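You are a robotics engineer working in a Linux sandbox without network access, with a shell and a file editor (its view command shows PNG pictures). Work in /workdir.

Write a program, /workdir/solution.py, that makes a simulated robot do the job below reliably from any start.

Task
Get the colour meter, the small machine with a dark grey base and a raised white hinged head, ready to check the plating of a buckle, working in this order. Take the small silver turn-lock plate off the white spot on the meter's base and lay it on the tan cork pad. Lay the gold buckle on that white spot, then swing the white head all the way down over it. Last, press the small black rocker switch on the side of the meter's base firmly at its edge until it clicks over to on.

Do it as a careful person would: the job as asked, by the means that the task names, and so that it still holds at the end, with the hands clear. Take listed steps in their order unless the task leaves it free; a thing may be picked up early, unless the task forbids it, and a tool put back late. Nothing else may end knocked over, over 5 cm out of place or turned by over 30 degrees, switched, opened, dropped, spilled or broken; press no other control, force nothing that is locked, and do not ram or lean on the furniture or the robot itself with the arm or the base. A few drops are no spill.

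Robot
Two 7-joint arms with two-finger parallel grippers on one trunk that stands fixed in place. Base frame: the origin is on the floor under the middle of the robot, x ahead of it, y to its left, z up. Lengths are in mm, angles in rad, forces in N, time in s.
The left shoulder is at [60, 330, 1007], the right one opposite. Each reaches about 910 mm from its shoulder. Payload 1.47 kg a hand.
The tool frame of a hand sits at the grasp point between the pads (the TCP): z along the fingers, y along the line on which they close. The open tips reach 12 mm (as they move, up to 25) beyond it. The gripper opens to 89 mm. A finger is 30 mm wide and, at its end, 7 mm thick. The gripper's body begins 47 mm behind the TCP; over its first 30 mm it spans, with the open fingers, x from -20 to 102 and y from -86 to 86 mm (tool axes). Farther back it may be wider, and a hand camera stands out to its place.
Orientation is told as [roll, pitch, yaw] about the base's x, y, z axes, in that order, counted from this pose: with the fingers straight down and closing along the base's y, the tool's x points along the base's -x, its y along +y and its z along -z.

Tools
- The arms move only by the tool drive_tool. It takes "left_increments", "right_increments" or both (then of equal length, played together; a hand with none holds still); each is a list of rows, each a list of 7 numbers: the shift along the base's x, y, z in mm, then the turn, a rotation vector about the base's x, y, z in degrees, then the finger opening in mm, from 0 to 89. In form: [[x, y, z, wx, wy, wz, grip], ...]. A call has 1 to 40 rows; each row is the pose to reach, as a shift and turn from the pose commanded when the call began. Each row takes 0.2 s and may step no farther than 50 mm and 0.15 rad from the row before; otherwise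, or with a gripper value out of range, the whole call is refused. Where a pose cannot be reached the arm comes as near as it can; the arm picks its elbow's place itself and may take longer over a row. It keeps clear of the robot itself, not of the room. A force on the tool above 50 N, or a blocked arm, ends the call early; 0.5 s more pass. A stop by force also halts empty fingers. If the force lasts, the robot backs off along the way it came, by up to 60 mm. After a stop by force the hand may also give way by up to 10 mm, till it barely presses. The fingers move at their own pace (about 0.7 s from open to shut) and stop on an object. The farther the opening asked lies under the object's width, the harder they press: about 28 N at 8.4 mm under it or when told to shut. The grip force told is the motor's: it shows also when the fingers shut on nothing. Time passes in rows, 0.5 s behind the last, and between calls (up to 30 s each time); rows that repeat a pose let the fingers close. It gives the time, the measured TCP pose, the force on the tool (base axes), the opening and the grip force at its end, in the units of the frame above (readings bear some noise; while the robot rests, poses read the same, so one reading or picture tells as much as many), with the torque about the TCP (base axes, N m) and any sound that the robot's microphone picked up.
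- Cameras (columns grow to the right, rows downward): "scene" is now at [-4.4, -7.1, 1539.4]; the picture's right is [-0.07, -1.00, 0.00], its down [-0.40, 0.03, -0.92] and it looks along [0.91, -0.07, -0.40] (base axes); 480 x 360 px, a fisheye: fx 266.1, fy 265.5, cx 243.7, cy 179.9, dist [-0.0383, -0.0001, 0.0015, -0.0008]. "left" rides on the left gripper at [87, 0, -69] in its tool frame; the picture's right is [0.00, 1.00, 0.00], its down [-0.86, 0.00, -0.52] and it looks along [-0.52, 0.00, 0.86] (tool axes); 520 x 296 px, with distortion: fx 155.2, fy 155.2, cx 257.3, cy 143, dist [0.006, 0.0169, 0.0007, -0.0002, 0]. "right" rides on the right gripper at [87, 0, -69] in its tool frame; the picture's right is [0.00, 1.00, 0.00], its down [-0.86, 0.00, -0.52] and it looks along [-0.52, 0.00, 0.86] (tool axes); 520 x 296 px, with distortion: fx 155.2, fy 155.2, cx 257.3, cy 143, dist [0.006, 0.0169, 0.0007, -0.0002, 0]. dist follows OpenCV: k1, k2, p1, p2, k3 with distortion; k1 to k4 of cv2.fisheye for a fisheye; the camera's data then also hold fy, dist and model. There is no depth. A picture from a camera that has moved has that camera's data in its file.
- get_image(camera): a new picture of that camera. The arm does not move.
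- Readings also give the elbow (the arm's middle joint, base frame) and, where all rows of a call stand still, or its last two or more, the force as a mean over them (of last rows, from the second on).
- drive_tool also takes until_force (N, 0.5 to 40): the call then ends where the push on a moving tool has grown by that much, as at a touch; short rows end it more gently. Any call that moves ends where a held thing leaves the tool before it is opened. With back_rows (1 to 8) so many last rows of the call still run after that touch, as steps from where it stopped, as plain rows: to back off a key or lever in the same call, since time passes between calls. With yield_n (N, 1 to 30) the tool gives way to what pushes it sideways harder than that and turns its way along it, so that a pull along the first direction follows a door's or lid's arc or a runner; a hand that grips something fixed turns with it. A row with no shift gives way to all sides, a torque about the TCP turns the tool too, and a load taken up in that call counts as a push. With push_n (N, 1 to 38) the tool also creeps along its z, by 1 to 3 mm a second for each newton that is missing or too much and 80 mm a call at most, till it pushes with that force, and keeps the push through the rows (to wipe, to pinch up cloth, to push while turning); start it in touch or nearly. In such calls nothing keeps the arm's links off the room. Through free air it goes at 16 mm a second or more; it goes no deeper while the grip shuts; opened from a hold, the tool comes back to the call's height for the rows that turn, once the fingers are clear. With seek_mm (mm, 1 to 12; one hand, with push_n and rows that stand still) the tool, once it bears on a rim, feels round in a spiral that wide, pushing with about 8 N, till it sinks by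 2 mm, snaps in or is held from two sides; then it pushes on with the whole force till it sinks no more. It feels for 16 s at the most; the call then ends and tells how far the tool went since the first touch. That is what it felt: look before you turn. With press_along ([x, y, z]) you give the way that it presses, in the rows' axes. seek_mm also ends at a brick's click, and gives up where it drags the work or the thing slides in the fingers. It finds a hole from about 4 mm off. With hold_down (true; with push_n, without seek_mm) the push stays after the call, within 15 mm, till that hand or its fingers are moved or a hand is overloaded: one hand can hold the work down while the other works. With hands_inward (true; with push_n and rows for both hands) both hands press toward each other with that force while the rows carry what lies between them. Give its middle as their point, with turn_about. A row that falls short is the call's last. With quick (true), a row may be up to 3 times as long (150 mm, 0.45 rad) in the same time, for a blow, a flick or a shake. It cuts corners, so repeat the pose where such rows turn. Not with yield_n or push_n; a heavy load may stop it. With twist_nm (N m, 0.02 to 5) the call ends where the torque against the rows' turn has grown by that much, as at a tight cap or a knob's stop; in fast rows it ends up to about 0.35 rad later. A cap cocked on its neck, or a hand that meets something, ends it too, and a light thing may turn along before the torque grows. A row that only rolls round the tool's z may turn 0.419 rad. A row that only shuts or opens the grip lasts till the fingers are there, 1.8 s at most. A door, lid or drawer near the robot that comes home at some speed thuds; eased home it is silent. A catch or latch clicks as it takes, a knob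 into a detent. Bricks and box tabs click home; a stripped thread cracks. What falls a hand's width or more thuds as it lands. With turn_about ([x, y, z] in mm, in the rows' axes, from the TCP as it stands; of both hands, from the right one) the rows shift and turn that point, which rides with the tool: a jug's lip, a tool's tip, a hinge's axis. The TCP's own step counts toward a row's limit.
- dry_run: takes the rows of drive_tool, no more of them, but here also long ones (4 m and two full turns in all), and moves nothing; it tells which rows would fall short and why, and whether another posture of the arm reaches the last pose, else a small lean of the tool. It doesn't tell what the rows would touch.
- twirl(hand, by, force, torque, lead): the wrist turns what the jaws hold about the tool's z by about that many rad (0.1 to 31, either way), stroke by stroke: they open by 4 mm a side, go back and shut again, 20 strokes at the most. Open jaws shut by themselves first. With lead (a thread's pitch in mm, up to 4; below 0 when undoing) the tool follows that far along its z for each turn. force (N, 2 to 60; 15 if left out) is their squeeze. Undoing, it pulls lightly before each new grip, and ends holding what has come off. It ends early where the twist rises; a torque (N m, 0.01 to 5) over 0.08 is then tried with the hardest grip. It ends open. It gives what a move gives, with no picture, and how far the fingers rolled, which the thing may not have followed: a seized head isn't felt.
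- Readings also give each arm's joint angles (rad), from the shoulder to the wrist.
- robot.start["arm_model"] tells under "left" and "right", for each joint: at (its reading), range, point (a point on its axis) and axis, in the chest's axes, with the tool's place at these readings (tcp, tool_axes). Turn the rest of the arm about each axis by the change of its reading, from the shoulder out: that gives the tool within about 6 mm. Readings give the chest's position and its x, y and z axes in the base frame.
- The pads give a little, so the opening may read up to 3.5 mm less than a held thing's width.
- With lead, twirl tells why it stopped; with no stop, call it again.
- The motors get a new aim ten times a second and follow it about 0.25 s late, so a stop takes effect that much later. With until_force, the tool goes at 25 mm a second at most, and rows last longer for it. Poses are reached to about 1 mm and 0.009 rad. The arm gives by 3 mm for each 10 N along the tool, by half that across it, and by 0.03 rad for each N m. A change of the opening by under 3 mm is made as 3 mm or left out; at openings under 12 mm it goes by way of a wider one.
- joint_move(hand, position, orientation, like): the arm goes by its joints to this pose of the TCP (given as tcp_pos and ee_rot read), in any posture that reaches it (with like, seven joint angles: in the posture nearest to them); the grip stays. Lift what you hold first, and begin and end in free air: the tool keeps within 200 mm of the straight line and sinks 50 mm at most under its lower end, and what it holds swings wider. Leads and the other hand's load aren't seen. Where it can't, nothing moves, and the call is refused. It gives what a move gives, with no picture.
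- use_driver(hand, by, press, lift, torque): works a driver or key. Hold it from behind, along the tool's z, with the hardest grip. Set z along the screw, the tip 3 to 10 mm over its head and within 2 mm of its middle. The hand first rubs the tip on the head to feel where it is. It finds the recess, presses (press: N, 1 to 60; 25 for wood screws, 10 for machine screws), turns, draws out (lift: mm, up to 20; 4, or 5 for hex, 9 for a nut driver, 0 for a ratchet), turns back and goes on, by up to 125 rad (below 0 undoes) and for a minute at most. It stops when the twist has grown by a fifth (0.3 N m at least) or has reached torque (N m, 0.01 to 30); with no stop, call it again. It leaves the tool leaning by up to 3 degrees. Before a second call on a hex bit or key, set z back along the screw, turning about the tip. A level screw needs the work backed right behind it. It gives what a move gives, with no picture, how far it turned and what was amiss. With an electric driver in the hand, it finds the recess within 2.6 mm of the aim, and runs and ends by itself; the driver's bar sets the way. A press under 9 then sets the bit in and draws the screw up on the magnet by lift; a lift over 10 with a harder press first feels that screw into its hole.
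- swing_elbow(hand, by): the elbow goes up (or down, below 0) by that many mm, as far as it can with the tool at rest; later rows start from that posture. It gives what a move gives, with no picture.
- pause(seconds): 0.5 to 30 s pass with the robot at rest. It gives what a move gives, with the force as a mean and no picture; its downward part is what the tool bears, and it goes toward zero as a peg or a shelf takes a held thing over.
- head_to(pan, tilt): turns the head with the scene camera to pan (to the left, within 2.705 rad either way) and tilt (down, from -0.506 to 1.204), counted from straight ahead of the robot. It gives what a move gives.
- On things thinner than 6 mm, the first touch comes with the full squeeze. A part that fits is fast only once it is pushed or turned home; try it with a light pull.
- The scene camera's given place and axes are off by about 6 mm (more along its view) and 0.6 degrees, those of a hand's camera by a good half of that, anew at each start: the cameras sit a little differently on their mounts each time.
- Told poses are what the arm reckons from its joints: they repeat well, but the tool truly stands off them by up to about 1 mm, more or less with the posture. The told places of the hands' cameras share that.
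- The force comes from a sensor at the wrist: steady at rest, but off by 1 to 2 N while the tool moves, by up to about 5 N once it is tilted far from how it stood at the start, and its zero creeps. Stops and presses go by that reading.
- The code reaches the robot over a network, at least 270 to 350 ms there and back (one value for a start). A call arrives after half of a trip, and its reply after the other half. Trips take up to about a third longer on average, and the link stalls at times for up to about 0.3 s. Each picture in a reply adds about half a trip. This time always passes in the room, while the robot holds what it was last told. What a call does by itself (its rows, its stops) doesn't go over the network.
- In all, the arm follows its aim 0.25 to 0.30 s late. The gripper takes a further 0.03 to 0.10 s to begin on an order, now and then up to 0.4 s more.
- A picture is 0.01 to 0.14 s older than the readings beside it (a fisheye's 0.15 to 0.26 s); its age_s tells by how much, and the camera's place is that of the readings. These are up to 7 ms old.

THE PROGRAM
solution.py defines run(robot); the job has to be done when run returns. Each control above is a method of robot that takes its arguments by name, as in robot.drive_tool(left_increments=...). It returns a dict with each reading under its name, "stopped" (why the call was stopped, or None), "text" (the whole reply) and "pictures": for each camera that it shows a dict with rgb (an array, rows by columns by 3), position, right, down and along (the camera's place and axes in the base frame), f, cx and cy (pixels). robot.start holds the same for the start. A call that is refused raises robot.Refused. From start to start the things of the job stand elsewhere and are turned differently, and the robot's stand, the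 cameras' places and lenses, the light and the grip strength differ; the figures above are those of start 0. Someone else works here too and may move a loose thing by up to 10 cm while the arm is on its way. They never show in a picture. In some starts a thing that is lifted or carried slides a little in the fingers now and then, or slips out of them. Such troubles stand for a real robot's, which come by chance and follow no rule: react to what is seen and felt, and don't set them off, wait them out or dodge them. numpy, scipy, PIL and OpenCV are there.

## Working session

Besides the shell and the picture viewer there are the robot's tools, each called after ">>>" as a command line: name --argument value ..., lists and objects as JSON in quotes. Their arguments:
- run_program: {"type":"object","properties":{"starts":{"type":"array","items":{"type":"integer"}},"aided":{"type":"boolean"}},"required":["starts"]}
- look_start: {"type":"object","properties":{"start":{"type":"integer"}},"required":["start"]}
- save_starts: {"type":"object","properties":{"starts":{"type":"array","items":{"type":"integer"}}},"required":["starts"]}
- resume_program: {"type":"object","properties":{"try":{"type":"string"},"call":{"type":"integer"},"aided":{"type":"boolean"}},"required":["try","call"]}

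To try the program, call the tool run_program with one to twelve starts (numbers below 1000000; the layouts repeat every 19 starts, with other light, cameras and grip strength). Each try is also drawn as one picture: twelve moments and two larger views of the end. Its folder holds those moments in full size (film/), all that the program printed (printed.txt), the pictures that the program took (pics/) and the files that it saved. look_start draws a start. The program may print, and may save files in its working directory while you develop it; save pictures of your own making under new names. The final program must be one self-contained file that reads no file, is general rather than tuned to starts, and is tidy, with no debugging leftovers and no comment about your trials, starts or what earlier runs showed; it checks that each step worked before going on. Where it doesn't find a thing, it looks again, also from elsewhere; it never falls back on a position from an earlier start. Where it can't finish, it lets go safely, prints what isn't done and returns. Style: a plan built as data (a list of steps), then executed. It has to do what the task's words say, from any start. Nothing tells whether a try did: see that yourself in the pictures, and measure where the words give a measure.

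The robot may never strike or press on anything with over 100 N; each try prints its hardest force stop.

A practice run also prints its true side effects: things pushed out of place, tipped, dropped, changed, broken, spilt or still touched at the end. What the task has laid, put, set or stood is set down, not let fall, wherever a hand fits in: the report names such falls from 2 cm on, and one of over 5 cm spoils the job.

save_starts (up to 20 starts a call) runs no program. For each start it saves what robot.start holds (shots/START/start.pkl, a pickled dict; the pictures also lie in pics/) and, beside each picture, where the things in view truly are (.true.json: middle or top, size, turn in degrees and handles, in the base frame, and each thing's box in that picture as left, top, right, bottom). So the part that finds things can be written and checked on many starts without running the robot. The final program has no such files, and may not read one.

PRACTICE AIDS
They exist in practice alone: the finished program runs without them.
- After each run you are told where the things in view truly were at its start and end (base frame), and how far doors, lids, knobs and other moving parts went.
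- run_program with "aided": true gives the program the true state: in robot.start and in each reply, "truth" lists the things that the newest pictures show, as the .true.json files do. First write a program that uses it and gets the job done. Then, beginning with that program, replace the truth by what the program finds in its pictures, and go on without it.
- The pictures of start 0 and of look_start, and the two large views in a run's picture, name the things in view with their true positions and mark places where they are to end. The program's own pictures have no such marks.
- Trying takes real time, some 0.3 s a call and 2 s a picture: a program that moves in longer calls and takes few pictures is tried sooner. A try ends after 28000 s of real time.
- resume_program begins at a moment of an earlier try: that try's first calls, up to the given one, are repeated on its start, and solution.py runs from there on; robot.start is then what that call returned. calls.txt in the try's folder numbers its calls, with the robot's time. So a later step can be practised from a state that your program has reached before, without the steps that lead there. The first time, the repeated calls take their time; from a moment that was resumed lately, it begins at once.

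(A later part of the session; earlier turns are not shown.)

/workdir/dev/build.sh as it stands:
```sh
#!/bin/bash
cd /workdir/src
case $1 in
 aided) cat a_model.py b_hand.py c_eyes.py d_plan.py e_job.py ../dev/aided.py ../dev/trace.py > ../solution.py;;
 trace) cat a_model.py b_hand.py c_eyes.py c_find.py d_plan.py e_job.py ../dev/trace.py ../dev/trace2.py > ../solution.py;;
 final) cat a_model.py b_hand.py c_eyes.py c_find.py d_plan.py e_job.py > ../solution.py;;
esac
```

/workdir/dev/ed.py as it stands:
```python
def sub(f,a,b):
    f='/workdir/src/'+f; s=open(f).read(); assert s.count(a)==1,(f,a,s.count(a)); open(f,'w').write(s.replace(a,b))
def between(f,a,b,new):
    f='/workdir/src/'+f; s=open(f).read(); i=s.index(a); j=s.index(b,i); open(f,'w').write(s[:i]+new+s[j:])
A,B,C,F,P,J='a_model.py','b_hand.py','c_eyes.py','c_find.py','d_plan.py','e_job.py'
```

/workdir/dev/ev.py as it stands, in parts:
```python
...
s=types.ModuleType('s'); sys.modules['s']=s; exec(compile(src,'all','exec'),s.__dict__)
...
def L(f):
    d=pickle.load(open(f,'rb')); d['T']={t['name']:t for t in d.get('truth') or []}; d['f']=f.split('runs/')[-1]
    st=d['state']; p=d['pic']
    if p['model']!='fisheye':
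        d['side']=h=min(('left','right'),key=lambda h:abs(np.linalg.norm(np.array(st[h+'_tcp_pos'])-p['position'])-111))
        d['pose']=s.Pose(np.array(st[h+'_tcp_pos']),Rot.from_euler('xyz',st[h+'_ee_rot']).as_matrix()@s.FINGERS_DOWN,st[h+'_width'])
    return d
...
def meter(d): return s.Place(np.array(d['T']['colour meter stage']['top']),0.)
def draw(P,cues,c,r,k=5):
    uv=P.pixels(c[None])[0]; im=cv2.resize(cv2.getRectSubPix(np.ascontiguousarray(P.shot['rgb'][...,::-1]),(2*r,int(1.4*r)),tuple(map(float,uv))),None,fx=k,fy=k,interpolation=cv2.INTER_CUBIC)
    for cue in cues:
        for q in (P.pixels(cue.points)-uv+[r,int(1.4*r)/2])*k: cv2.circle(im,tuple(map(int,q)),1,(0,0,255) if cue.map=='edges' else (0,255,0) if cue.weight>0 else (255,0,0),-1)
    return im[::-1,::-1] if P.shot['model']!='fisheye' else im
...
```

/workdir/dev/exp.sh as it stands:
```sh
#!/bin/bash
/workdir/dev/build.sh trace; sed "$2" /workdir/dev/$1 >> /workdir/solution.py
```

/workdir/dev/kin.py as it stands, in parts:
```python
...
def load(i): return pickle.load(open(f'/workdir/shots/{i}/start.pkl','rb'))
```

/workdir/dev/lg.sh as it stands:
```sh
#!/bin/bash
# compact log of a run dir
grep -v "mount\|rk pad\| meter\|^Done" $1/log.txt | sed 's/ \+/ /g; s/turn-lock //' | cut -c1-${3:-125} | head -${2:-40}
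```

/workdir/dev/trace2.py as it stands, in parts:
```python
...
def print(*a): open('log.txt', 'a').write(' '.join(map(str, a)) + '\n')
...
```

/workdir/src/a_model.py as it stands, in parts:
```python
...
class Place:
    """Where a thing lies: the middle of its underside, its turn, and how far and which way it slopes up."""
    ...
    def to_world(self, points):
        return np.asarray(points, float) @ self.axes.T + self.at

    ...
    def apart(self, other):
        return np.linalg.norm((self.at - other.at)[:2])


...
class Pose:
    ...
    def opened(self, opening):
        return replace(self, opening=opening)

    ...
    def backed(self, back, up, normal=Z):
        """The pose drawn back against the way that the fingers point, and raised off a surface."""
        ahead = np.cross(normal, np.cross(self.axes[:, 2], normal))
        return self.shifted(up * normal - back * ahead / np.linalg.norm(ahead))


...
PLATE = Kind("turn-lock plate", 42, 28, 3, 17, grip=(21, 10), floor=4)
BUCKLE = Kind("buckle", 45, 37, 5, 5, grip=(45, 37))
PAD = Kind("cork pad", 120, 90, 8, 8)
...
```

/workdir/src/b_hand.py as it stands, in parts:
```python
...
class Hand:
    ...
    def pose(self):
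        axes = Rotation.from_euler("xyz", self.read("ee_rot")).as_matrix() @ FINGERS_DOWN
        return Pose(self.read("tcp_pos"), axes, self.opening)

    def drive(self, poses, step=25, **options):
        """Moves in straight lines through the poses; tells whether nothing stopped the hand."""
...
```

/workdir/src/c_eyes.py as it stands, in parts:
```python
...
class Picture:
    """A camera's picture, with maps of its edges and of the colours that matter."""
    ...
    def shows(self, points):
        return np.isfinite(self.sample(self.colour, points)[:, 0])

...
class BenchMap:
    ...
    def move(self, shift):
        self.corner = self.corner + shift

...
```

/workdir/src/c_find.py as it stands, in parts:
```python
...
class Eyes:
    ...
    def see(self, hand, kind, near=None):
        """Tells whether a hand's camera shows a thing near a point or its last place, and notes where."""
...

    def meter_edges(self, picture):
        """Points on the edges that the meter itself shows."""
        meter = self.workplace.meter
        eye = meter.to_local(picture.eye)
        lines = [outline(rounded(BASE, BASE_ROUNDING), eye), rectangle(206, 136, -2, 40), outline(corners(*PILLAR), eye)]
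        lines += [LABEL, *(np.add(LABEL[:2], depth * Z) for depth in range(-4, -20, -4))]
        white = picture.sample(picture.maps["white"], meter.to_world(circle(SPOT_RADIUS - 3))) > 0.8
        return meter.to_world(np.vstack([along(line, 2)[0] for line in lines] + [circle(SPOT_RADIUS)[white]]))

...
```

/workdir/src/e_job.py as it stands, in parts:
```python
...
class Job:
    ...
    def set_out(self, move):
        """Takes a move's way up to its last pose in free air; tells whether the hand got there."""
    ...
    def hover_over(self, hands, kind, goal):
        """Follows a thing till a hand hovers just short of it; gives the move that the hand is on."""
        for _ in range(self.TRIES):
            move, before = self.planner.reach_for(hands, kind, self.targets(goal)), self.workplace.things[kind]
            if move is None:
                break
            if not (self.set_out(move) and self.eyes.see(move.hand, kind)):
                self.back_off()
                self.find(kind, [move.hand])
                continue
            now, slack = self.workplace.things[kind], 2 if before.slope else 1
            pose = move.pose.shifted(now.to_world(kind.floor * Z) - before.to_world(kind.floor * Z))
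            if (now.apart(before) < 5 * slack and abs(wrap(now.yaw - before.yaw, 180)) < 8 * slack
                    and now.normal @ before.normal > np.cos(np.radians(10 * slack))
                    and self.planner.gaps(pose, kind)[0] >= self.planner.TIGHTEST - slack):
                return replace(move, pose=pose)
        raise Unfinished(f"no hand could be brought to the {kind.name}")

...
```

```bash
cd /workdir; python3 - <<'EOF'
import pickle,glob
for r in ('029_start51','029_start64','029_start67','028_start52'):
    o=[]
    for f in sorted(glob.glob(f'runs/{r}/*.pkl')):
        d=pickle.load(open(f,'rb')); T={t['name']:t for t in d['truth'] or []}
        o.append(f"{f[-12:-10]}@{d['state']['time']:.0f}:{T.get('colour meter head',{}).get('now')}")
    print(r,' '.join(o))
EOF
awk '$1>24 && $1<90' runs/029_start51/trace.txt | cut -c1-125
```

```text
029_start51 01@6:64.5 02@17:64.5 03@17:64.5 04@17:64.5 05@50:64.1 06@50:64.1 07@50:64.1 08@61:64.1 09@78:63.8 10@78:63.8 11@87:63.8 12@90:63.8 13@104:63.6 14@114:63.6 15@114:63.6
029_start64 01@6:64.5 02@18:64.5 03@18:64.5 04@23:64.5 05@23:64.5 06@29:64.5 07@57:64.2 08@57:64.2 09@62:64.2 10@62:64.2 11@68:64.2 12@71:64.2 13@80:64.2 14@96:63.8 15@96:63.8 16@104:63.8 17@116:63.7 18@126:63.7 19@126:63.7
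029_start67 01@6:64.5 02@17:64.5 03@17:64.5 04@17:64.5 05@50:64.1 06@50:64.1 07@50:64.1 08@56:64.1 09@76:64.1 10@89:64.1 11@93:64.1 12@110:63.7 13@110:63.7 14@120:63.7 15@123:63.7 16@136:63.6 17@145:63.6 18@145:63.6
028_start52 01@6:64.5 02@19:64.5 03@19:64.5 04@25:64.5 05@25:64.5 06@45:64.5 07@65:64.5 08@69:64.5 09@86:64.5 10@91:64.5 11@105:64.3 12@105:64.3 13@112:64.3 14@126:64.0 15@126:64.0 16@135:64.0 17@148:63.9 18@157:63.9 19@157:63.9 /2@169:63.9 /2@169:63.9 /2@186:63.9 /2@190:63.9 /2@207:63.9 /2@216:63.8 /2@216:63.8 /2@254:1.9 28@263:1.9
27.4 drive_tool right n=25 uf= p=[593.1, -21.9, 1067.8] r=[0.012, 1.299, -2.087] F=[0.3, -3.5, -0.4] w=0.0 q=[-0.339, 0.049, 
30.5 drive_tool right n=3 uf=3 p=[619.8, 23.4, 1053.4] r=[0.004, 1.287, -2.096] F=[0.5, -3.2, -0.5] w=0.0 q=[-0.318, 0.281, 0
32.3 drive_tool right n=8 uf=3 p=[619.6, 23.2, 1049.4] r=[0.004, 1.287, -2.094] F=[0.9, -3.4, 0.7] w=0.0 q=[-0.314, 0.288, 0.
38.4 drive_tool right n=26 uf= p=[697.8, 18.7, 1049.5] r=[0.007, 1.29, -2.089] F=[-0.5, -3.5, 2.6] w=0.0 q=[-0.201, 0.522, 0.
39.7 drive_tool right n=1 uf= p=[698.2, 17.8, 1053.2] r=[0.005, 1.286, -2.095] F=[0.6, -3.3, -0.3] w=0.0 q=[-0.199, 0.515, 0.
41.9 drive_tool right n=6 uf= p=[640.4, -81.7, 1086.7] r=[-0.011, 1.293, -2.103] F=[0.4, -3.5, -0.9] w=0.0 q=[-0.487, 0.134, 
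47.9 drive_tool right n=25 uf= p=[518.8, 50.0, 1199.7] r=[0.002, -0.606, -0.007] F=[-1.9, -2.6, 1.3] w=60.2 q=[0.089, 0.162, 
50.0 drive_tool right n=5 uf= p=[587.9, 50.8, 1123.8] r=[0.002, -0.615, 0.002] F=[-1.7, -3.2, 1.1] w=60.2 q=[0.103, 0.328, 0.
61.1 drive_tool right n=30 uf= p=[670.6, -21.8, 1070.1] r=[-0.742, 1.188, -2.868] F=[0.8, -3.3, -0.2] w=0.0 q=[-0.616, 0.518,
65.6 drive_tool right n=3 uf=3 p=[694.8, 27.7, 1055.0] r=[-0.738, 1.188, -2.866] F=[0.5, -3.4, -0.8] w=0.0 q=[-0.384, 0.661, 
67.7 drive_tool right n=9 uf=3 p=[694.9, 27.9, 1050.4] r=[-0.74, 1.188, -2.868] F=[0.8, -3.0, 0.7] w=0.0 q=[-0.386, 0.674, 1.
74.3 drive_tool right n=29 uf= p=[620.8, 30.8, 1050.3] r=[-0.731, 1.199, -2.86] F=[2.2, -3.0, 3.8] w=0.0 q=[-0.593, 0.557, 1.
75.5 drive_tool right n=1 uf= p=[617.2, 25.5, 1054.6] r=[-0.721, 1.192, -2.85] F=[0.3, -3.5, -0.8] w=0.0 q=[-0.632, 0.531, 1.
77.6 drive_tool right n=5 uf= p=[582.3, -36.0, 1130.1] r=[-0.721, 1.192, -2.852] F=[0.5, -2.9, -0.4] w=0.0 q=[-1.344, 0.363, 
87.3 drive_tool right n=27 uf= p=[592.0, 52.9, 1124.1] r=[0.0, -0.613, -0.003] F=[-2.2, -2.6, 0.9] w=60.2 q=[0.042, 0.387, 0.
```

```bash
cd /workdir; dev/build.sh trace; cat > dev/sum.sh <<'EOF'
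#!/bin/bash
# one line per run: counts of misses, drags, slips, grasps, stops
for d in "$@"; do f=$d/log.txt; echo "$(basename $d) pics $(grep -c '^  \[' $f) miss $(grep -c MISS $f) grasp $(grep -c '^   grasp' $f) drag $(grep -c '^   drag' $f) slip $(grep -c 'left the tool' $f) reach $(grep -c REACH $f) tilt $(grep -c TILT $f) done $(grep -c ^Done $f) $(grep Stopped $f | cut -c1-70)"; done
EOF
chmod +x dev/sum.sh; dev/sum.sh runs/028*
```

```text
028_start51 pics 53 miss 25 grasp 13 drag 11 slip 0 reach 0 tilt 0 done 1 Stopped: the turn-lock plate could not be laid in its place. Not done:
028_start52 pics 32 miss 5 grasp 6 drag 3 slip 0 reach 0 tilt 0 done 6 
028_start53 pics 22 miss 1 grasp 3 drag 0 slip 0 reach 0 tilt 0 done 6 
028_start54 pics 21 miss 0 grasp 3 drag 0 slip 0 reach 0 tilt 0 done 6 
028_start55 pics 25 miss 1 grasp 3 drag 0 slip 1 reach 0 tilt 0 done 6 
028_start56 pics 21 miss 1 grasp 2 drag 0 slip 0 reach 0 tilt 0 done 6 
028_start57 pics 21 miss 1 grasp 2 drag 0 slip 0 reach 0 tilt 0 done 6 
028_start58 pics 23 miss 3 grasp 2 drag 0 slip 0 reach 0 tilt 0 done 6 
028_start59 pics 21 miss 1 grasp 2 drag 0 slip 0 reach 0 tilt 0 done 6 
028_start60 pics 23 miss 3 grasp 2 drag 0 slip 0 reach 0 tilt 0 done 6 
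028_start61 pics 22 miss 1 grasp 3 drag 0 slip 0 reach 0 tilt 0 done 6 
028_start62 pics 22 miss 0 grasp 4 drag 0 slip 0 reach 0 tilt 0 done 6 
```

>>> run_program --starts '[68,69,70,71,72,73,74,75,76,77,78,79]' --aided true

```text
start 68: the program ran to its end; ended at 158 s after 67 calls; force stops 0; side effects: none; picture: runs/030_start68/film.png
truly, at the start (base frame, mm): turn-lock plate middle [685.0, 50.0, 1033.0], turned -90.0 degrees; cork pad middle [676.0, -293.0, 1004.0], turned -166.0 degrees; buckle middle [701.0, 217.0, 1002.0], turned -70.0 degrees; colour meter stage top [685.0, 50.0, 1025.0], turned 180.0 degrees; colour meter head middle [751.0, 50.0, 1148.0], turned to 64.5 degrees (shut 0.0, open 65.0)
truly, at the end (base frame, mm): turn-lock plate middle [677.0, -292.0, 1016.0], turned -100.0 degrees; cork pad middle [676.0, -293.0, 1004.0], turned -166.0 degrees; buckle middle [683.0, 50.0, 1027.0], turned -90.0 degrees; colour meter stage top [685.0, 50.0, 1025.0], turned -180.0 degrees; colour meter head middle [712.0, 50.0, 1077.0], turned to 1.9 degrees (shut 0.0, open 65.0); colour meter switch middle [730.0, -26.0, 1013.0], turned to 7.0 degrees (shut -7.0, open 7.0)
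truly, parts that move: colour meter head turns from 0 (shut) to 65 (open) degrees: 64.5 at the start, 1.9 to 64.5 on the way, 1.9 at the end; counting scale tare key slides from 0 (shut) to 2 (open) mm: -0 at the start, -0 to -0 on the way, -0 at the end; sample key slides from 0 (shut) to 2 (open) mm: -0 at the start, -0 to -0 on the way, -0 at the end; colour meter switch turns from -7 (shut) to 7 (open) degrees: -7 at the start, -7 to 7 on the way, 7 at the end

start 69: the program ran to its end; ended at 258 s after 96 calls; force stops 0; side effects: none; picture: runs/030_start69/film.png
truly, at the start (base frame, mm): turn-lock plate middle [685.0, 0.0, 1033.0], turned -90.0 degrees; cork pad middle [790.0, -159.0, 1004.0], turned -92.0 degrees; buckle middle [575.0, 315.0, 1002.0], turned -19.0 degrees; colour meter stage top [685.0, 0.0, 1025.0], turned 180.0 degrees; colour meter head middle [751.0, 0.0, 1148.0], turned to 64.5 degrees (shut 0.0, open 65.0)
truly, at the end (base frame, mm): turn-lock plate middle [790.0, -160.0, 1016.0], turned -94.0 degrees; cork pad middle [790.0, -159.0, 1004.0], turned -92.0 degrees; buckle middle [683.0, -2.0, 1027.0], turned -40.0 degrees; colour meter stage top [685.0, 0.0, 1025.0], turned -180.0 degrees; colour meter head middle [712.0, 1.0, 1077.0], turned to 2.0 degrees (shut 0.0, open 65.0); colour meter switch middle [731.0, -75.0, 1013.0], turned to 7.0 degrees (shut -7.0, open 7.0)
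truly, parts that move: colour meter head turns from 0 (shut) to 65 (open) degrees: 64.5 at the start, 2 to 64.5 on the way, 2 at the end; counting scale tare key slides from 0 (shut) to 2 (open) mm: -0 at the start, -0 to -0 on the way, -0 at the end; sample key slides from 0 (shut) to 2 (open) mm: -0 at the start, -0 to -0 on the way, -0 at the end; colour meter switch turns from -7 (shut) to 7 (open) degrees: -7 at the start, -7 to 7 on the way, 7 at the end; counting scale pan slides from -2 (shut) to 12 (open) mm: 0.5 at the start, 0.5 to 0.5 on the way, 0.5 at the end

start 70: the program ran to its end; ended at 234 s after 86 calls; force stops 0; side effects: none; picture: runs/030_start70/film.png
truly, at the start (base frame, mm): turn-lock plate middle [635.0, 50.0, 1033.0], turned -90.0 degrees; cork pad middle [703.0, -264.0, 1004.0], turned -143.0 degrees; buckle middle [734.0, 379.0, 1002.0], turned 139.0 degrees; colour meter stage top [635.0, 50.0, 1025.0], turned -180.0 degrees; colour meter head middle [701.0, 50.0, 1148.0], turned to 64.5 degrees (shut 0.0, open 65.0)
truly, at the end (base frame, mm): turn-lock plate middle [700.0, -267.0, 1016.0], turned -170.0 degrees; cork pad middle [703.0, -264.0, 1004.0], turned -143.0 degrees; buckle middle [633.0, 51.0, 1027.0], turned 91.0 degrees; colour meter stage top [635.0, 51.0, 1025.0], turned -180.0 degrees; colour meter head middle [662.0, 51.0, 1077.0], turned to 1.9 degrees (shut 0.0, open 65.0); colour meter switch middle [680.0, -25.0, 1013.0], turned to 7.0 degrees (shut -7.0, open 7.0)
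truly, parts that move: colour meter head turns from 0 (shut) to 65 (open) degrees: 64.5 at the start, 1.9 to 64.5 on the way, 1.9 at the end; counting scale tare key slides from 0 (shut) to 2 (open) mm: -0 at the start, -0 to -0 on the way, -0 at the end; sample key slides from 0 (shut) to 2 (open) mm: -0 at the start, -0 to -0 on the way, -0 at the end; colour meter switch turns from -7 (shut) to 7 (open) degrees: -7 at the start, -7 to 7 on the way, 7 at the end; counting scale pan slides from -2 (shut) to 12 (open) mm: 0.5 at the start, 0.5 to 0.5 on the way, 0.5 at the end

start 71: the program ran to its end; ended at 233 s after 87 calls; force stops 0; side effects: none; picture: runs/030_start71/film.png
truly, at the start (base frame, mm): turn-lock plate middle [685.0, 100.0, 1033.0], turned -90.0 degrees; cork pad middle [716.0, -202.0, 1004.0], turned 6.0 degrees; buckle middle [565.0, 587.0, 1002.0], turned -78.0 degrees; colour meter stage top [685.0, 100.0, 1025.0], turned -180.0 degrees; colour meter head middle [751.0, 100.0, 1148.0], turned to 64.5 degrees (shut 0.0, open 65.0)
truly, at the end (base frame, mm): turn-lock plate middle [720.0, -200.0, 1016.0], turned -92.0 degrees; cork pad middle [716.0, -202.0, 1004.0], turned 6.0 degrees; buckle middle [681.0, 102.0, 1027.0], turned -128.0 degrees; colour meter head middle [711.0, 100.0, 1077.0], turned to 1.8 degrees (shut 0.0, open 65.0); colour meter switch middle [730.0, 24.0, 1013.0], turned to 7.0 degrees (shut -7.0, open 7.0)
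truly, parts that move: colour meter head turns from 0 (shut) to 65 (open) degrees: 64.5 at the start, 1.8 to 64.5 on the way, 1.8 at the end; counting scale tare key slides from 0 (shut) to 2 (open) mm: -0 at the start, -0 to -0 on the way, -0 at the end; sample key slides from 0 (shut) to 2 (open) mm: -0 at the start, -0 to -0 on the way, -0 at the end; colour meter switch turns from -7 (shut) to 7 (open) degrees: -7 at the start, -7 to 7 on the way, 7 at the end; counting scale pan slides from -2 (shut) to 12 (open) mm: 0.5 at the start, 0.5 to 0.5 on the way, 0.5 at the end

start 72: the program ran to its end; ended at 149 s after 65 calls; force stops 0; side effects: none; picture: runs/030_start72/film.png
truly, at the start (base frame, mm): turn-lock plate middle [635.0, 50.0, 1033.0], turned -90.0 degrees; cork pad middle [744.0, -117.0, 1004.0], turned 40.0 degrees; buckle middle [517.0, 238.0, 1002.0], turned 22.0 degrees; colour meter stage top [635.0, 50.0, 1025.0], turned 180.0 degrees; colour meter head middle [701.0, 50.0, 1148.0], turned to 64.5 degrees (shut 0.0, open 65.0)
truly, at the end (base frame, mm): turn-lock plate middle [750.0, -124.0, 1016.0], turned -90.0 degrees; cork pad middle [744.0, -117.0, 1004.0], turned 40.0 degrees; buckle middle [636.0, 49.0, 1027.0], turned 2.0 degrees; colour meter head middle [662.0, 50.0, 1077.0], turned to 2.0 degrees (shut 0.0, open 65.0); colour meter switch middle [680.0, -26.0, 1013.0], turned to 7.0 degrees (shut -7.0, open 7.0)
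truly, parts that move: colour meter head turns from 0 (shut) to 65 (open) degrees: 64.5 at the start, 2 to 64.5 on the way, 2 at the end; counting scale tare key slides from 0 (shut) to 2 (open) mm: -0 at the start, -0 to -0 on the way, -0 at the end; sample key slides from 0 (shut) to 2 (open) mm: -0 at the start, -0 to -0 on the way, -0 at the end; colour meter switch turns from -7 (shut) to 7 (open) degrees: -7 at the start, -7 to 7 on the way, 7 at the end

start 73: the program ran to its end; ended at 151 s after 63 calls; force stops 0; side effects: none; picture: runs/030_start73/film.png
truly, at the start (base frame, mm): turn-lock plate middle [635.0, 50.0, 1033.0], turned -90.0 degrees; cork pad middle [781.0, -260.0, 1004.0], turned 146.0 degrees; buckle middle [698.0, 224.0, 1002.0], turned 19.0 degrees; colour meter stage top [635.0, 50.0, 1025.0], turned 180.0 degrees; colour meter head middle [701.0, 50.0, 1148.0], turned to 64.5 degrees (shut 0.0, open 65.0)
truly, at the end (base frame, mm): turn-lock plate middle [778.0, -263.0, 1016.0], turned -94.0 degrees; cork pad middle [781.0, -260.0, 1004.0], turned 146.0 degrees; buckle middle [635.0, 50.0, 1027.0], turned -2.0 degrees; colour meter head middle [662.0, 50.0, 1077.0], turned to 2.0 degrees (shut 0.0, open 65.0); colour meter switch middle [680.0, -26.0, 1013.0], turned to 7.0 degrees (shut -7.0, open 7.0)
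truly, parts that move: colour meter head turns from 0 (shut) to 65 (open) degrees: 64.5 at the start, 2 to 64.5 on the way, 2 at the end; counting scale tare key slides from 0 (shut) to 2 (open) mm: -0 at the start, -0 to -0 on the way, -0 at the end; sample key slides from 0 (shut) to 2 (open) mm: -0 at the start, -0 to -0 on the way, -0 at the end; colour meter switch turns from -7 (shut) to 7 (open) degrees: -7 at the start, -7 to 7 on the way, 7 at the end

start 74: the program ran to its end; ended at 176 s after 69 calls; force stops 0; side effects: none; picture: runs/030_start74/film.png
truly, at the start (base frame, mm): turn-lock plate middle [685.0, 0.0, 1033.0], turned -90.0 degrees; cork pad middle [823.0, -252.0, 1004.0], turned 91.0 degrees; buckle middle [668.0, 346.0, 1002.0], turned -35.0 degrees; colour meter stage top [685.0, 0.0, 1025.0], turned 180.0 degrees; colour meter head middle [751.0, 0.0, 1148.0], turned to 64.5 degrees (shut 0.0, open 65.0)
truly, at the end (base frame, mm): cork pad middle [823.0, -252.0, 1004.0], turned 91.0 degrees; buckle middle [683.0, -3.0, 1027.0], turned -41.0 degrees; colour meter stage top [685.0, 0.0, 1025.0], turned -180.0 degrees; colour meter head middle [712.0, 0.0, 1077.0], turned to 2.0 degrees (shut 0.0, open 65.0); colour meter switch middle [730.0, -76.0, 1013.0], turned to 7.0 degrees (shut -7.0, open 7.0)
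truly, parts that move: colour meter head turns from 0 (shut) to 65 (open) degrees: 64.5 at the start, 1.9 to 64.5 on the way, 2 at the end; counting scale tare key slides from 0 (shut) to 2 (open) mm: -0 at the start, -0 to -0 on the way, -0 at the end; sample key slides from 0 (shut) to 2 (open) mm: -0 at the start, -0 to -0 on the way, -0 at the end; colour meter switch turns from -7 (shut) to 7 (open) degrees: -7 at the start, -7 to 7 on the way, 7 at the end; counting scale pan slides from -2 (shut) to 12 (open) mm: 0.5 at the start, 0.5 to 0.5 on the way, 0.5 at the end

start 75: the program ran to its end; ended at 230 s after 93 calls; force stops 0; side effects: none; picture: runs/030_start75/film.png
truly, at the start (base frame, mm): turn-lock plate middle [685.0, 50.0, 1033.0], turned -90.0 degrees; cork pad middle [735.0, -176.0, 1004.0], turned 19.0 degrees; buckle middle [659.0, 464.0, 1002.0], turned 36.0 degrees; colour meter stage top [685.0, 50.0, 1025.0], turned -180.0 degrees; colour meter head middle [751.0, 50.0, 1148.0], turned to 64.5 degrees (shut 0.0, open 65.0)
truly, at the end (base frame, mm): turn-lock plate middle [735.0, -174.0, 1016.0], turned -92.0 degrees; cork pad middle [735.0, -176.0, 1004.0], turned 19.0 degrees; buckle middle [681.0, 50.0, 1027.0], turned -2.0 degrees; colour meter head middle [712.0, 50.0, 1077.0], turned to 2.0 degrees (shut 0.0, open 65.0); colour meter switch middle [730.0, -26.0, 1013.0], turned to 7.0 degrees (shut -7.0, open 7.0)
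truly, parts that move: colour meter head turns from 0 (shut) to 65 (open) degrees: 64.5 at the start, 2 to 64.5 on the way, 2 at the end; counting scale tare key slides from 0 (shut) to 2 (open) mm: -0 at the start, -0 to -0 on the way, -0 at the end; sample key slides from 0 (shut) to 2 (open) mm: -0 at the start, -0 to -0 on the way, -0 at the end; colour meter switch turns from -7 (shut) to 7 (open) degrees: -7 at the start, -7 to 7 on the way, 7 at the end; counting scale pan slides from -2 (shut) to 12 (open) mm: 0.5 at the start, 0.5 to 0.5 on the way, 0.5 at the end

start 76: the program ran to its end; ended at 203 s after 79 calls; force stops 0; side effects: none; picture: runs/030_start76/film.png
truly, at the start (base frame, mm): turn-lock plate middle [735.0, 50.0, 1033.0], turned -90.0 degrees; cork pad middle [872.0, -211.0, 1004.0], turned 59.0 degrees; buckle middle [657.0, 418.0, 1002.0], turned -70.0 degrees; colour meter stage top [735.0, 50.0, 1025.0], turned 180.0 degrees; colour meter head middle [801.0, 50.0, 1148.0], turned to 64.5 degrees (shut 0.0, open 65.0)
truly, at the end (base frame, mm): turn-lock plate middle [846.0, -230.0, 1016.0], turned -90.0 degrees; cork pad middle [872.0, -211.0, 1004.0], turned 59.0 degrees; buckle middle [733.0, 49.0, 1027.0], turned -90.0 degrees; colour meter head middle [762.0, 50.0, 1077.0], turned to 1.9 degrees (shut 0.0, open 65.0); colour meter switch middle [780.0, -26.0, 1013.0], turned to 7.0 degrees (shut -7.0, open 7.0)
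truly, parts that move: colour meter head turns from 0 (shut) to 65 (open) degrees: 64.5 at the start, 1.9 to 64.5 on the way, 1.9 at the end; counting scale tare key slides from 0 (shut) to 2 (open) mm: -0 at the start, -0 to -0 on the way, -0 at the end; sample key slides from 0 (shut) to 2 (open) mm: -0 at the start, -0 to -0 on the way, -0 at the end; colour meter switch turns from -7 (shut) to 7 (open) degrees: -7 at the start, -7 to 7 on the way, 7 at the end; counting scale pan slides from -2 (shut) to 12 (open) mm: 0.5 at the start, 0.5 to 0.5 on the way, 0.5 at the end

start 77: the program ran to its end; ended at 552 s after 181 calls; force stops 0; side effects: none; picture: runs/030_start77/film.png
truly, at the start (base frame, mm): turn-lock plate middle [585.0, -50.0, 1033.0], turned -90.0 degrees; cork pad middle [520.0, -382.0, 1004.0], turned 103.0 degrees; buckle middle [683.0, 333.0, 1002.0], turned 75.0 degrees; colour meter stage top [585.0, -50.0, 1025.0], turned -180.0 degrees; colour meter head middle [651.0, -50.0, 1148.0], turned to 64.5 degrees (shut 0.0, open 65.0)
truly, at the end (base frame, mm): turn-lock plate middle [574.0, -137.0, 1021.0], turned -90.0 degrees; cork pad middle [520.0, -382.0, 1004.0], turned 103.0 degrees; buckle middle [683.0, 333.0, 1002.0], turned 75.0 degrees; colour meter stage top [585.0, -50.0, 1025.0], turned 180.0 degrees; colour meter head middle [651.0, -50.0, 1148.0], turned to 64.3 degrees (shut 0.0, open 65.0); order sheet middle [650.0, -630.0, 1000.0], its own corners [[530.0, -767.0, 1000.0], [739.0, -789.0, 1000.0], [770.0, -493.0, 1000.0], [561.0, -471.0, 1000.0]], 100% lying open; counting scale middle [680.0, 570.0, 1040.0], turned -90.0 degrees; counting scale pan middle [708.0, 570.0, 1099.0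], slid to 0.5 (shut -2.0, open 12.0)
truly, parts that move: colour meter head turns from 0 (shut) to 65 (open) degrees: 64.5 at the start, 64.3 to 64.5 on the way, 64.3 at the end; sample key slides from 0 (shut) to 2 (open) mm: -0 at the start, -0 to -0 on the way, -0 at the end; counting scale tare key slides from 0 (shut) to 2 (open) mm: -0 at the start, -0 to -0 on the way, -0 at the end; counting scale pan slides from -2 (shut) to 12 (open) mm: 0.5 at the start, 0.5 to 0.5 on the way, 0.5 at the end; colour meter switch turns from -7 (shut) to 7 (open) degrees: -7 at the start, -7 to -7 on the way, -7 at the end

start 78: the program ran to its end; ended at 190 s after 79 calls; force stops 0; side effects: none; picture: runs/030_start78/film.png
truly, at the start (base frame, mm): turn-lock plate middle [635.0, 50.0, 1033.0], turned -90.0 degrees; cork pad middle [723.0, -112.0, 1004.0], turned 105.0 degrees; buckle middle [533.0, 200.0, 1002.0], turned -23.0 degrees; colour meter stage top [635.0, 50.0, 1025.0], turned -180.0 degrees; colour meter head middle [701.0, 50.0, 1148.0], turned to 64.5 degrees (shut 0.0, open 65.0)
truly, at the end (base frame, mm): turn-lock plate middle [721.0, -114.0, 1016.0], turned -88.0 degrees; cork pad middle [723.0, -112.0, 1004.0], turned 105.0 degrees; buckle middle [634.0, 47.0, 1027.0], turned -39.0 degrees; colour meter head middle [662.0, 51.0, 1077.0], turned to 1.9 degrees (shut 0.0, open 65.0); colour meter switch middle [680.0, -25.0, 1013.0], turned to 7.0 degrees (shut -7.0, open 7.0)
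truly, parts that move: colour meter head turns from 0 (shut) to 65 (open) degrees: 64.5 at the start, 1.9 to 64.5 on the way, 1.9 at the end; counting scale tare key slides from 0 (shut) to 2 (open) mm: -0 at the start, -0 to -0 on the way, -0 at the end; sample key slides from 0 (shut) to 2 (open) mm: -0 at the start, -0 to -0 on the way, -0 at the end; colour meter switch turns from -7 (shut) to 7 (open) degrees: -7 at the start, -7 to 7 on the way, 7 at the end

start 79: the program ran to its end; ended at 159 s after 66 calls; force stops 0; side effects: none; picture: runs/030_start79/film.png
truly, at the start (base frame, mm): turn-lock plate middle [735.0, 50.0, 1033.0], turned -90.0 degrees; cork pad middle [772.0, -286.0, 1004.0], turned 69.0 degrees; buckle middle [611.0, 164.0, 1002.0], turned -163.0 degrees; colour meter stage top [735.0, 50.0, 1025.0], turned -180.0 degrees; colour meter head middle [801.0, 50.0, 1148.0], turned to 64.5 degrees (shut 0.0, open 65.0)
truly, at the end (base frame, mm): turn-lock plate middle [771.0, -290.0, 1016.0], turned -92.0 degrees; cork pad middle [772.0, -286.0, 1004.0], turned 69.0 degrees; buckle middle [736.0, 50.0, 1027.0], turned 178.0 degrees; colour meter head middle [762.0, 50.0, 1077.0], turned to 1.9 degrees (shut 0.0, open 65.0); colour meter switch middle [780.0, -26.0, 1013.0], turned to 7.0 degrees (shut -7.0, open 7.0)
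truly, parts that move: colour meter head turns from 0 (shut) to 65 (open) degrees: 64.5 at the start, 1.9 to 64.5 on the way, 1.9 at the end; counting scale tare key slides from 0 (shut) to 2 (open) mm: -0 at the start, -0 to -0 on the way, -0 at the end; sample key slides from 0 (shut) to 2 (open) mm: -0 at the start, -0 to -0 on the way, -0 at the end; colour meter switch turns from -7 (shut) to 7 (open) degrees: -7 at the start, -7 to 7 on the way, 7 at the end
```

```bash
cd /workdir; dev/sum.sh runs/030*
```

```text
030_start68 pics 22 miss 2 grasp 2 drag 0 slip 0 reach 0 tilt 0 done 6 
030_start69 pics 31 miss 4 grasp 5 drag 1 slip 0 reach 2 tilt 0 done 6 
030_start70 pics 27 miss 3 grasp 3 drag 0 slip 1 reach 0 tilt 0 done 6 
030_start71 pics 28 miss 3 grasp 4 drag 0 slip 0 reach 0 tilt 0 done 6 
030_start72 pics 21 miss 1 grasp 2 drag 0 slip 0 reach 0 tilt 0 done 6 
030_start73 pics 20 miss 0 grasp 2 drag 0 slip 0 reach 0 tilt 0 done 6 
030_start74 pics 21 miss 1 grasp 2 drag 0 slip 0 reach 0 tilt 0 done 6 
030_start75 pics 30 miss 5 grasp 4 drag 0 slip 1 reach 0 tilt 0 done 6 
030_start76 pics 25 miss 1 grasp 3 drag 0 slip 1 reach 0 tilt 0 done 6 
030_start77 pics 71 miss 51 grasp 11 drag 0 slip 1 reach 0 tilt 60 done 1 Stopped: no hand could be brought to the turn-lock plate. Not done: la
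030_start78 pics 25 miss 1 grasp 3 drag 0 slip 1 reach 0 tilt 0 done 6 
030_start79 pics 21 miss 1 grasp 2 drag 0 slip 0 reach 0 tilt 0 done 6 
```

```bash
cd /workdir; dev/lg.sh runs/030_start77 14 125; grep -h "left the tool" runs/0[23]*/trace.txt | cut -c1-75; python3 - <<'EOF'
import pickle,glob,sys,cv2
sys.path.insert(0,'dev')
from ev import *
o=[]
for f in sorted(glob.glob('runs/030_start77/[0-9][0-9]_*t.pkl'))[5:40]:
    d=L(f); t=d['T'].get('turn-lock plate')
    if not t: continue
    P=s.Picture(d['pic']); c=np.array(t['centre'])
    if np.linalg.norm(c-P.eye)<230 and P.shows(c[None])[0]: o.append(draw(P,[],c,36,4))
print({k:v for k,v in t.items() if k!='box'}, len(o))
o=o[:10]
while len(o)%5: o.append(o[0]*0)
cv2.imwrite('pics/z.png',np.vstack([np.hstack(o[i:i+5]) for i in range(0,len(o),5)]))
EOF
```

```text
 [5] t=29.6 MISS right plate: 0.33 at [ -29 -109 -25] 93 err [ -31 -109 -25] 3 (0.6s)
 [6] t=45.2 right plate: 1.23 at [3 0 0] 90 err [2 0 0] -0 (0.7s)
 grasp right az -0 tilt 35 roll -0 w 33 way 1 gaps [14. 25.] 0.3s
 [7] t=48.7 right plate: 1.14 at [4 0 0] 88 err [ 4 -1 0] -2 (0.7s)
 [7] t=57.0 felt 0.6 -> 1000.2 (0.0s)
 !! 59.1 drive_tool right stopped in row 7 (right hand): the held thing left the tool; the commanded pose is now the measured
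 [9] t=61.0 right plate: 0.99 at [-12 -82 -11] 88 slope 42 up 98 err [-2 4 14] -2 TILT 44 (2.1s)
 grasp right az 103 tilt 28 roll 166 w 22 way 1 gaps [14. 25.] 0.6s
 [10] t=69.7 MISS right plate: 0.77 at [-13 -75 -8] 90 slope 54 up 88 err [-3 12 17] -0 TILT 44 (2.5s)
 [11] t=74.6 MISS right plate: 0.80 at [-13 -74 -8] 87 slope 60 up 90 err [-3 12 17] -3 TILT 44 (2.4s)
 [12] t=84.1 MISS right plate: 0.77 at [-12 -83 -11] 91 slope 46 up 105 err [-3 4 14] 1 TILT 44 (2.5s)
 [13] t=88.2 MISS right plate: 0.76 at [-11 -80 -11] 92 slope 50 up 95 err [-1 6 14] 2 TILT 44 (2.0s)
 [14] t=92.9 MISS right plate: 0.86 at [-10 -83 -11] 85 slope 43 up 92 err [ 0 4 14] -5 TILT 44 (2.1s)
 [15] t=104.1 MISS left plate: 0.59 at [-42 53 0] 1 err [-31 140 25] -89 TILT 44 (1.2s)
81.4 drive_tool right n=24 uf= p=[709.4, -13.3, 1064.1] r=[0.003, -0.613, 0
82.4 drive_tool right n=18 uf= p=[802.5, -163.1, 1068.5] r=[0.001, -0.609, 
47.2 drive_tool right n=18 uf= p=[743.0, -99.6, 1069.5] r=[-0.003, -0.616, 
81.6 drive_tool right n=18 uf= p=[747.3, -75.8, 1070.7] r=[0.003, -0.609, 0
243.8 drive_tool left n=14 uf= p=[668.7, 194.9, 1063.5] r=[0.0, -0.717, -1.
36.1 drive_tool right n=19 uf= p=[703.5, -76.0, 1070.1] r=[-0.009, -0.607, 
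42.0 drive_tool right n=18 uf= p=[661.0, -85.0, 1071.1] r=[0.0, -0.611, 0.0
110.9 drive_tool left n=23 uf= p=[668.9, 289.6, 1064.8] r=[0.002, -0.614, 0
35.3 drive_tool right n=19 uf= p=[716.9, 21.3, 1070.5] r=[0.002, -0.606, -0
59.1 drive_tool right n=18 uf= p=[562.8, -152.8, 1070.6] r=[0.005, -0.616, 
31.8 drive_tool right n=14 uf= p=[617.0, 30.5, 1070.4] r=[0.0, -0.616, -0.0
{'name': 'turn-lock plate', 'centre': [574.0, -137.0, 1021.0], 'size': [42.0, 28.0, 17.0], 'yaw': -90.0, 'tilt': 44, 'foot_top_z': [1000.0, 1041.0]} 18
```

View /workdir/pics/z.png

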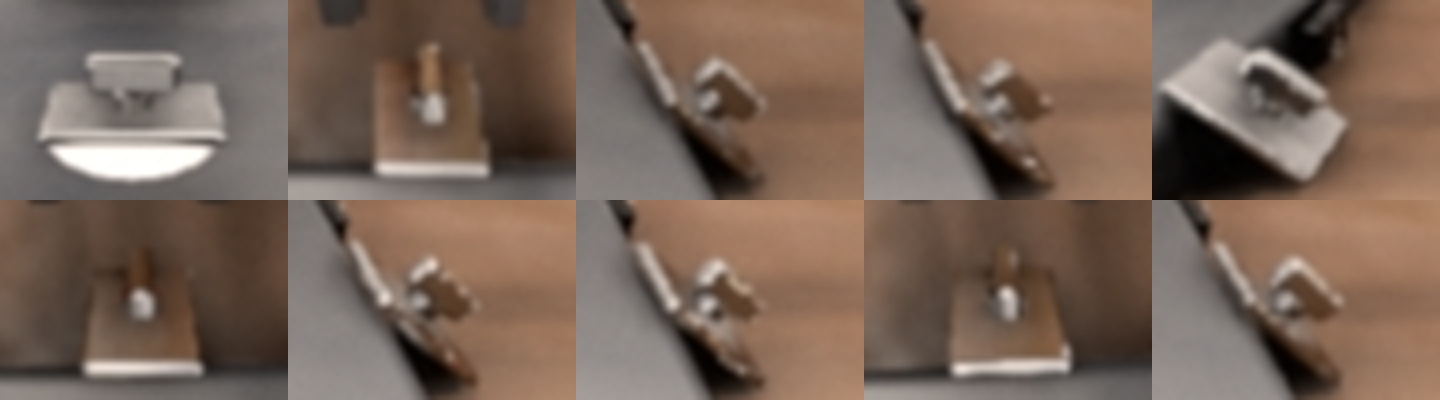

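```bash
cd /workdir/dev; cat > /tmp/e5.py <<'EOF'
import sys; sys.path.insert(0,'/workdir/dev')
from ed import *
sub(J,"""            if not (self.set_out(move) and self.eyes.see(move.hand, kind)):
""","""            if not (self.set_out(move) and self.eyes.confirm(move.hand, kind)):
""")
sub(F,"""    def meter_edges(self""",'''    def confirm(self, hand, kind):
        """Tells whether a hand's camera shows a thing surely, or something like it where it was just seen."""
        last = self.workplace.things[kind]
        return self.see(hand, kind) or (kind in self.hunches and self.hunches.pop(kind).apart(last) < 12)

    def meter_edges(self''')
EOF
python3 /tmp/e5.py; ./build.sh trace; sed -n 1,30p ../runs/030_start77/calls.txt | cut -c1-90 | tail -14; grep REACH ../runs/030_start69/trace.txt | cut -c1-220; ./lg.sh ../runs/030_start69 22 110;  ./lg.sh ../runs/030_start75 22 110
```

```text
17 45.5 s get_image
18 48.7 s drive_tool
19 49.0 s get_image
20 52.2 s drive_tool
21 54.5 s drive_tool
22 55.6 s drive_tool
23 57.0 s drive_tool
24 59.1 s drive_tool
25 61.0 s drive_tool
26 61.4 s get_image
27 62.1 s get_image
28 69.7 s drive_tool
29 70.0 s get_image
30 74.6 s drive_tool
54.9 drive_tool right n=5 uf= p=[734.1, -103.1, 1120.0] r=[-0.003, -0.719, 1.457] F=[-0.3, -0.2, -0.7] w=26.8 q=[0.12, 0.96, -0.126, 0.368, 0.81, 1.63, 1.871]   REACH
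60.8 drive_tool right n=9 uf= p=[723.0, -185.7, 1148.4] r=[-0.011, -0.722, 1.457] F=[0.2, 0.0, -0.4] w=26.8 q=[-0.009, 0.901, -0.154, 0.379, 0.862, 1.751, 1.801]   REACH
 [4] t=18.0 right plate: 1.16 at [0 0 0] 90 err [-1 0 1] 0 (0.7s)
 grasp right az 0 tilt 35 roll -0 w 33 way 1 gaps [14. 25.] 0.3s
 [5] t=22.5 MISS right plate: 0.69 at [ 38 -33 0] 114 err [-22 -4 1] 20 (1.5s)
 [6] t=27.2 MISS right plate: 0.70 at [ 28 -38 0] 99 err [-31 -9 1] 5 (1.7s)
 [7] t=31.7 right plate: 1.15 at [ 59 -30 0] 97 err [-1 -1 1] 3 (0.9s)
 grasp right posture+3 az 83 tilt 41 roll -0 w 27 way 1 gaps [10. 25.] 0.6s
 [8] t=49.6 right plate: 1.02 at [ 59 -29 0] 94 err [-1 0 1] -0 (0.7s)
 !! 54.9 drive_tool right None None REACH
 [10] t=54.9 right plate: 1.13 at [ 60 -30 0] 95 err [ 0 -1 1] 1 (0.8s)
 grasp right posture-3 az 19 tilt 41 roll -0 w 35 way 1 gaps [ 6. 25.] 0.4s
 drag right posture-3 az 45 tilt 74 roll 165 w 0 way 1 gaps [14. 25.] 1.2s
 !! 60.8 drive_tool right None None REACH
 [11] t=72.8 right plate: 1.07 at [ 59 -32 0] 92 err [ 0 -3 1] -2 (0.8s)
 [13] t=88.5 MISS right plate: 0.69 at [-38 46 0] 0 err [-42 47 1] 83 (1.9s)
 [14] t=98.3 right plate: 1.17 at [ 4 -1 0] 100 err [0 0 1] 3 (1.0s)
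 grasp right az 10 tilt 38 roll -0 w 33 way 1 gaps [14. 25.] 0.4s
 [15] t=101.4 right plate: 1.18 at [ 7 -1 0] 98 err [2 0 1] 1 (1.0s)
 [15] t=110.3 felt -1.0 -> 1000.1 (0.0s)
 [18] t=124.6 right plate: 0.97 at [ 108 -160 -17] 85 err [ 2 -1 0] -1 (1.0s)
 [20] t=137.4 MISS left buckle: 0.05 at [ 11 281 -25] 95 err [119 -35 0] -66 (0.3s)
 [21] t=152.9 left buckle: 1.05 at [-111 316 -25] 161 err [-3 0 0] 0 (0.6s)
 grasp left az -19 tilt 35 roll -0 w 49 way 1 gaps [12. 25.] 0.3s
 [5] t=22.1 MISS right plate: 0.61 at [ 79 -45 0] 97 err [ 78 -45 1] 7 (1.5s)
 [6] t=28.1 right plate: 1.22 at [1 0 0] 92 err [0 1 1] 2 (0.7s)
 grasp right az 2 tilt 35 roll -0 w 33 way 1 gaps [14. 25.] 0.3s
 [7] t=31.0 right plate: 1.15 at [2 0 0] 89 err [1 0 1] -1 (0.7s)
 [7] t=39.8 felt 0.2 -> 1000.8 (0.0s)
 [10] t=53.5 right plate: 0.91 at [ 51 -224 -17] 88 err [-1 0 1] 0 (0.8s)
 [12] t=65.5 MISS left buckle: 0.05 at [ 12 281 -25] 5 err [ 39 -133 1] -31 (0.2s)
 [13] t=82.2 left buckle: 1.06 at [-26 413 -25] 36 err [ 0 -2 1] -0 (0.7s)
 grasp left posture-3 az 36 tilt 35 roll -0 w 49 way 1 gaps [12. 15.] 0.3s
 [14] t=98.0 left buckle: 1.12 at [-26 414 -25] 37 err [0 0 1] 1 (0.7s)
 [14] t=107.7 felt -0.8 -> 1000.1 (0.0s)
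 !! 110.9 drive_tool left stopped in row 11 (left hand): the held thing left the tool; the commanded pose is n
 [16] t=113.1 left buckle: 0.83 at [-17 280 -25] 26 err [ 1 -1 0] 2 (0.8s)
 grasp left az 26 tilt 35 roll -0 w 49 way 1 gaps [12. 25.] 0.3s
 [17] t=119.3 left buckle: 1.10 at [-18 281 -25] 26 err [ 0 -1 0] 2 (0.8s)
 [19] t=131.9 left buckle: 0.95 at [-52 358 -25] 34 err [2 1 0] 2 (0.9s)
 grasp left az 34 tilt 35 roll -0 w 49 way 1 gaps [12. 25.] 0.3s
 [20] t=138.1 left buckle: 1.10 at [-51 358 -25] 34 err [2 0 0] 2 (0.8s)
 [20] t=146.9 felt 0.0 -> 1000.1 (0.0s)
 [23] t=160.4 left buckle: 0.90 at [-2 -1 0] -2 err [ 3 -1 0] 0 (0.7s)
 [24] t=187.9 head 1.0 true 2.0 (0.1s)
 !! 216.6 drive_tool right stopped in row 18 (right hand): the force on the tool changed by as much as was ask
```

```bash
cd /workdir/dev; cat > resume_lean.py <<'EOF'

def _back(job):
    h = job.hands[1]; h.drive([h.pose.opened(60).backed(60, 70)]); job.active = None
    h.drive([h.postures[0][0]])
_survey = Job.survey
def _sv(job, *k):
    _survey(job, *k); w = job.workplace
    w.things[PLATE] = Place(w.meter.to_world((-10, -100, -25)))
PLAN = [('b', _back, ()), ('s', _sv, (PAD, BUCKLE)), PLAN[1]]
EOF
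./exp.sh resume_lean.py 's/XX/XX/'
```

```text
(no output)
```

>>> resume_program --try "runs/030_start77" --call 24 --aided true

```text
start 77: the program ran to its end; ended at 340 s after 92 calls; force stops 0; side effects: none; picture: runs/031_start77/film.png
truly, at the start (base frame, mm): turn-lock plate middle [585.0, -50.0, 1033.0], turned -90.0 degrees; cork pad middle [520.0, -382.0, 1004.0], turned 103.0 degrees; buckle middle [683.0, 333.0, 1002.0], turned 75.0 degrees; colour meter stage top [585.0, -50.0, 1025.0], turned -180.0 degrees; colour meter head middle [651.0, -50.0, 1148.0], turned to 64.5 degrees (shut 0.0, open 65.0)
truly, at the end (base frame, mm): turn-lock plate middle [530.0, -381.0, 1016.0], turned -10.0 degrees; cork pad middle [520.0, -382.0, 1004.0], turned 103.0 degrees; buckle middle [683.0, 333.0, 1002.0], turned 75.0 degrees; colour meter stage top [585.0, -50.0, 1025.0], turned 180.0 degrees; colour meter head middle [651.0, -50.0, 1148.0], turned to 64.2 degrees (shut 0.0, open 65.0); colour meter switch middle [630.0, -126.0, 1012.0], turned to -7.0 degrees (shut -7.0, open 7.0); order sheet middle [650.0, -630.0, 1000.0], its own corners [[530.0, -767.0, 1000.0], [739.0, -789.0, 1000.0], [770.0, -493.0, 1000.0], [561.0, -471.0, 1000.0]], 100% lying open; colour meter middle [625.0, -50.0, 1037.0], turned -90.0 degrees; counting scale pan middle [708.0, 570.0, 1099.0], slid to 0.5 (shut -2.0, open 12.0); counting scale middle [680.0, 570.0, 1040.0], turned -90.0 degrees; eyelet box middle [735.0, 550.0, 1170.0], turned -87.0 degrees; zip stop box middle [735.0, 550.0, 1126.0], turned -93.0 degrees
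truly, parts that move: colour meter head turns from 0 (shut) to 65 (open) degrees: 64.5 at the start, 64.2 to 64.5 on the way, 64.2 at the end; sample key slides from 0 (shut) to 2 (open) mm: -0 at the start, -0 to -0 on the way, -0 at the end; counting scale tare key slides from 0 (shut) to 2 (open) mm: -0 at the start, -0 to -0 on the way, -0 at the end; counting scale pan slides from -2 (shut) to 12 (open) mm: 0.5 at the start, 0.5 to 0.5 on the way, 0.5 at the end; colour meter switch turns from -7 (shut) to 7 (open) degrees: -7 at the start, -7 to -7 on the way, -7 at the end
```

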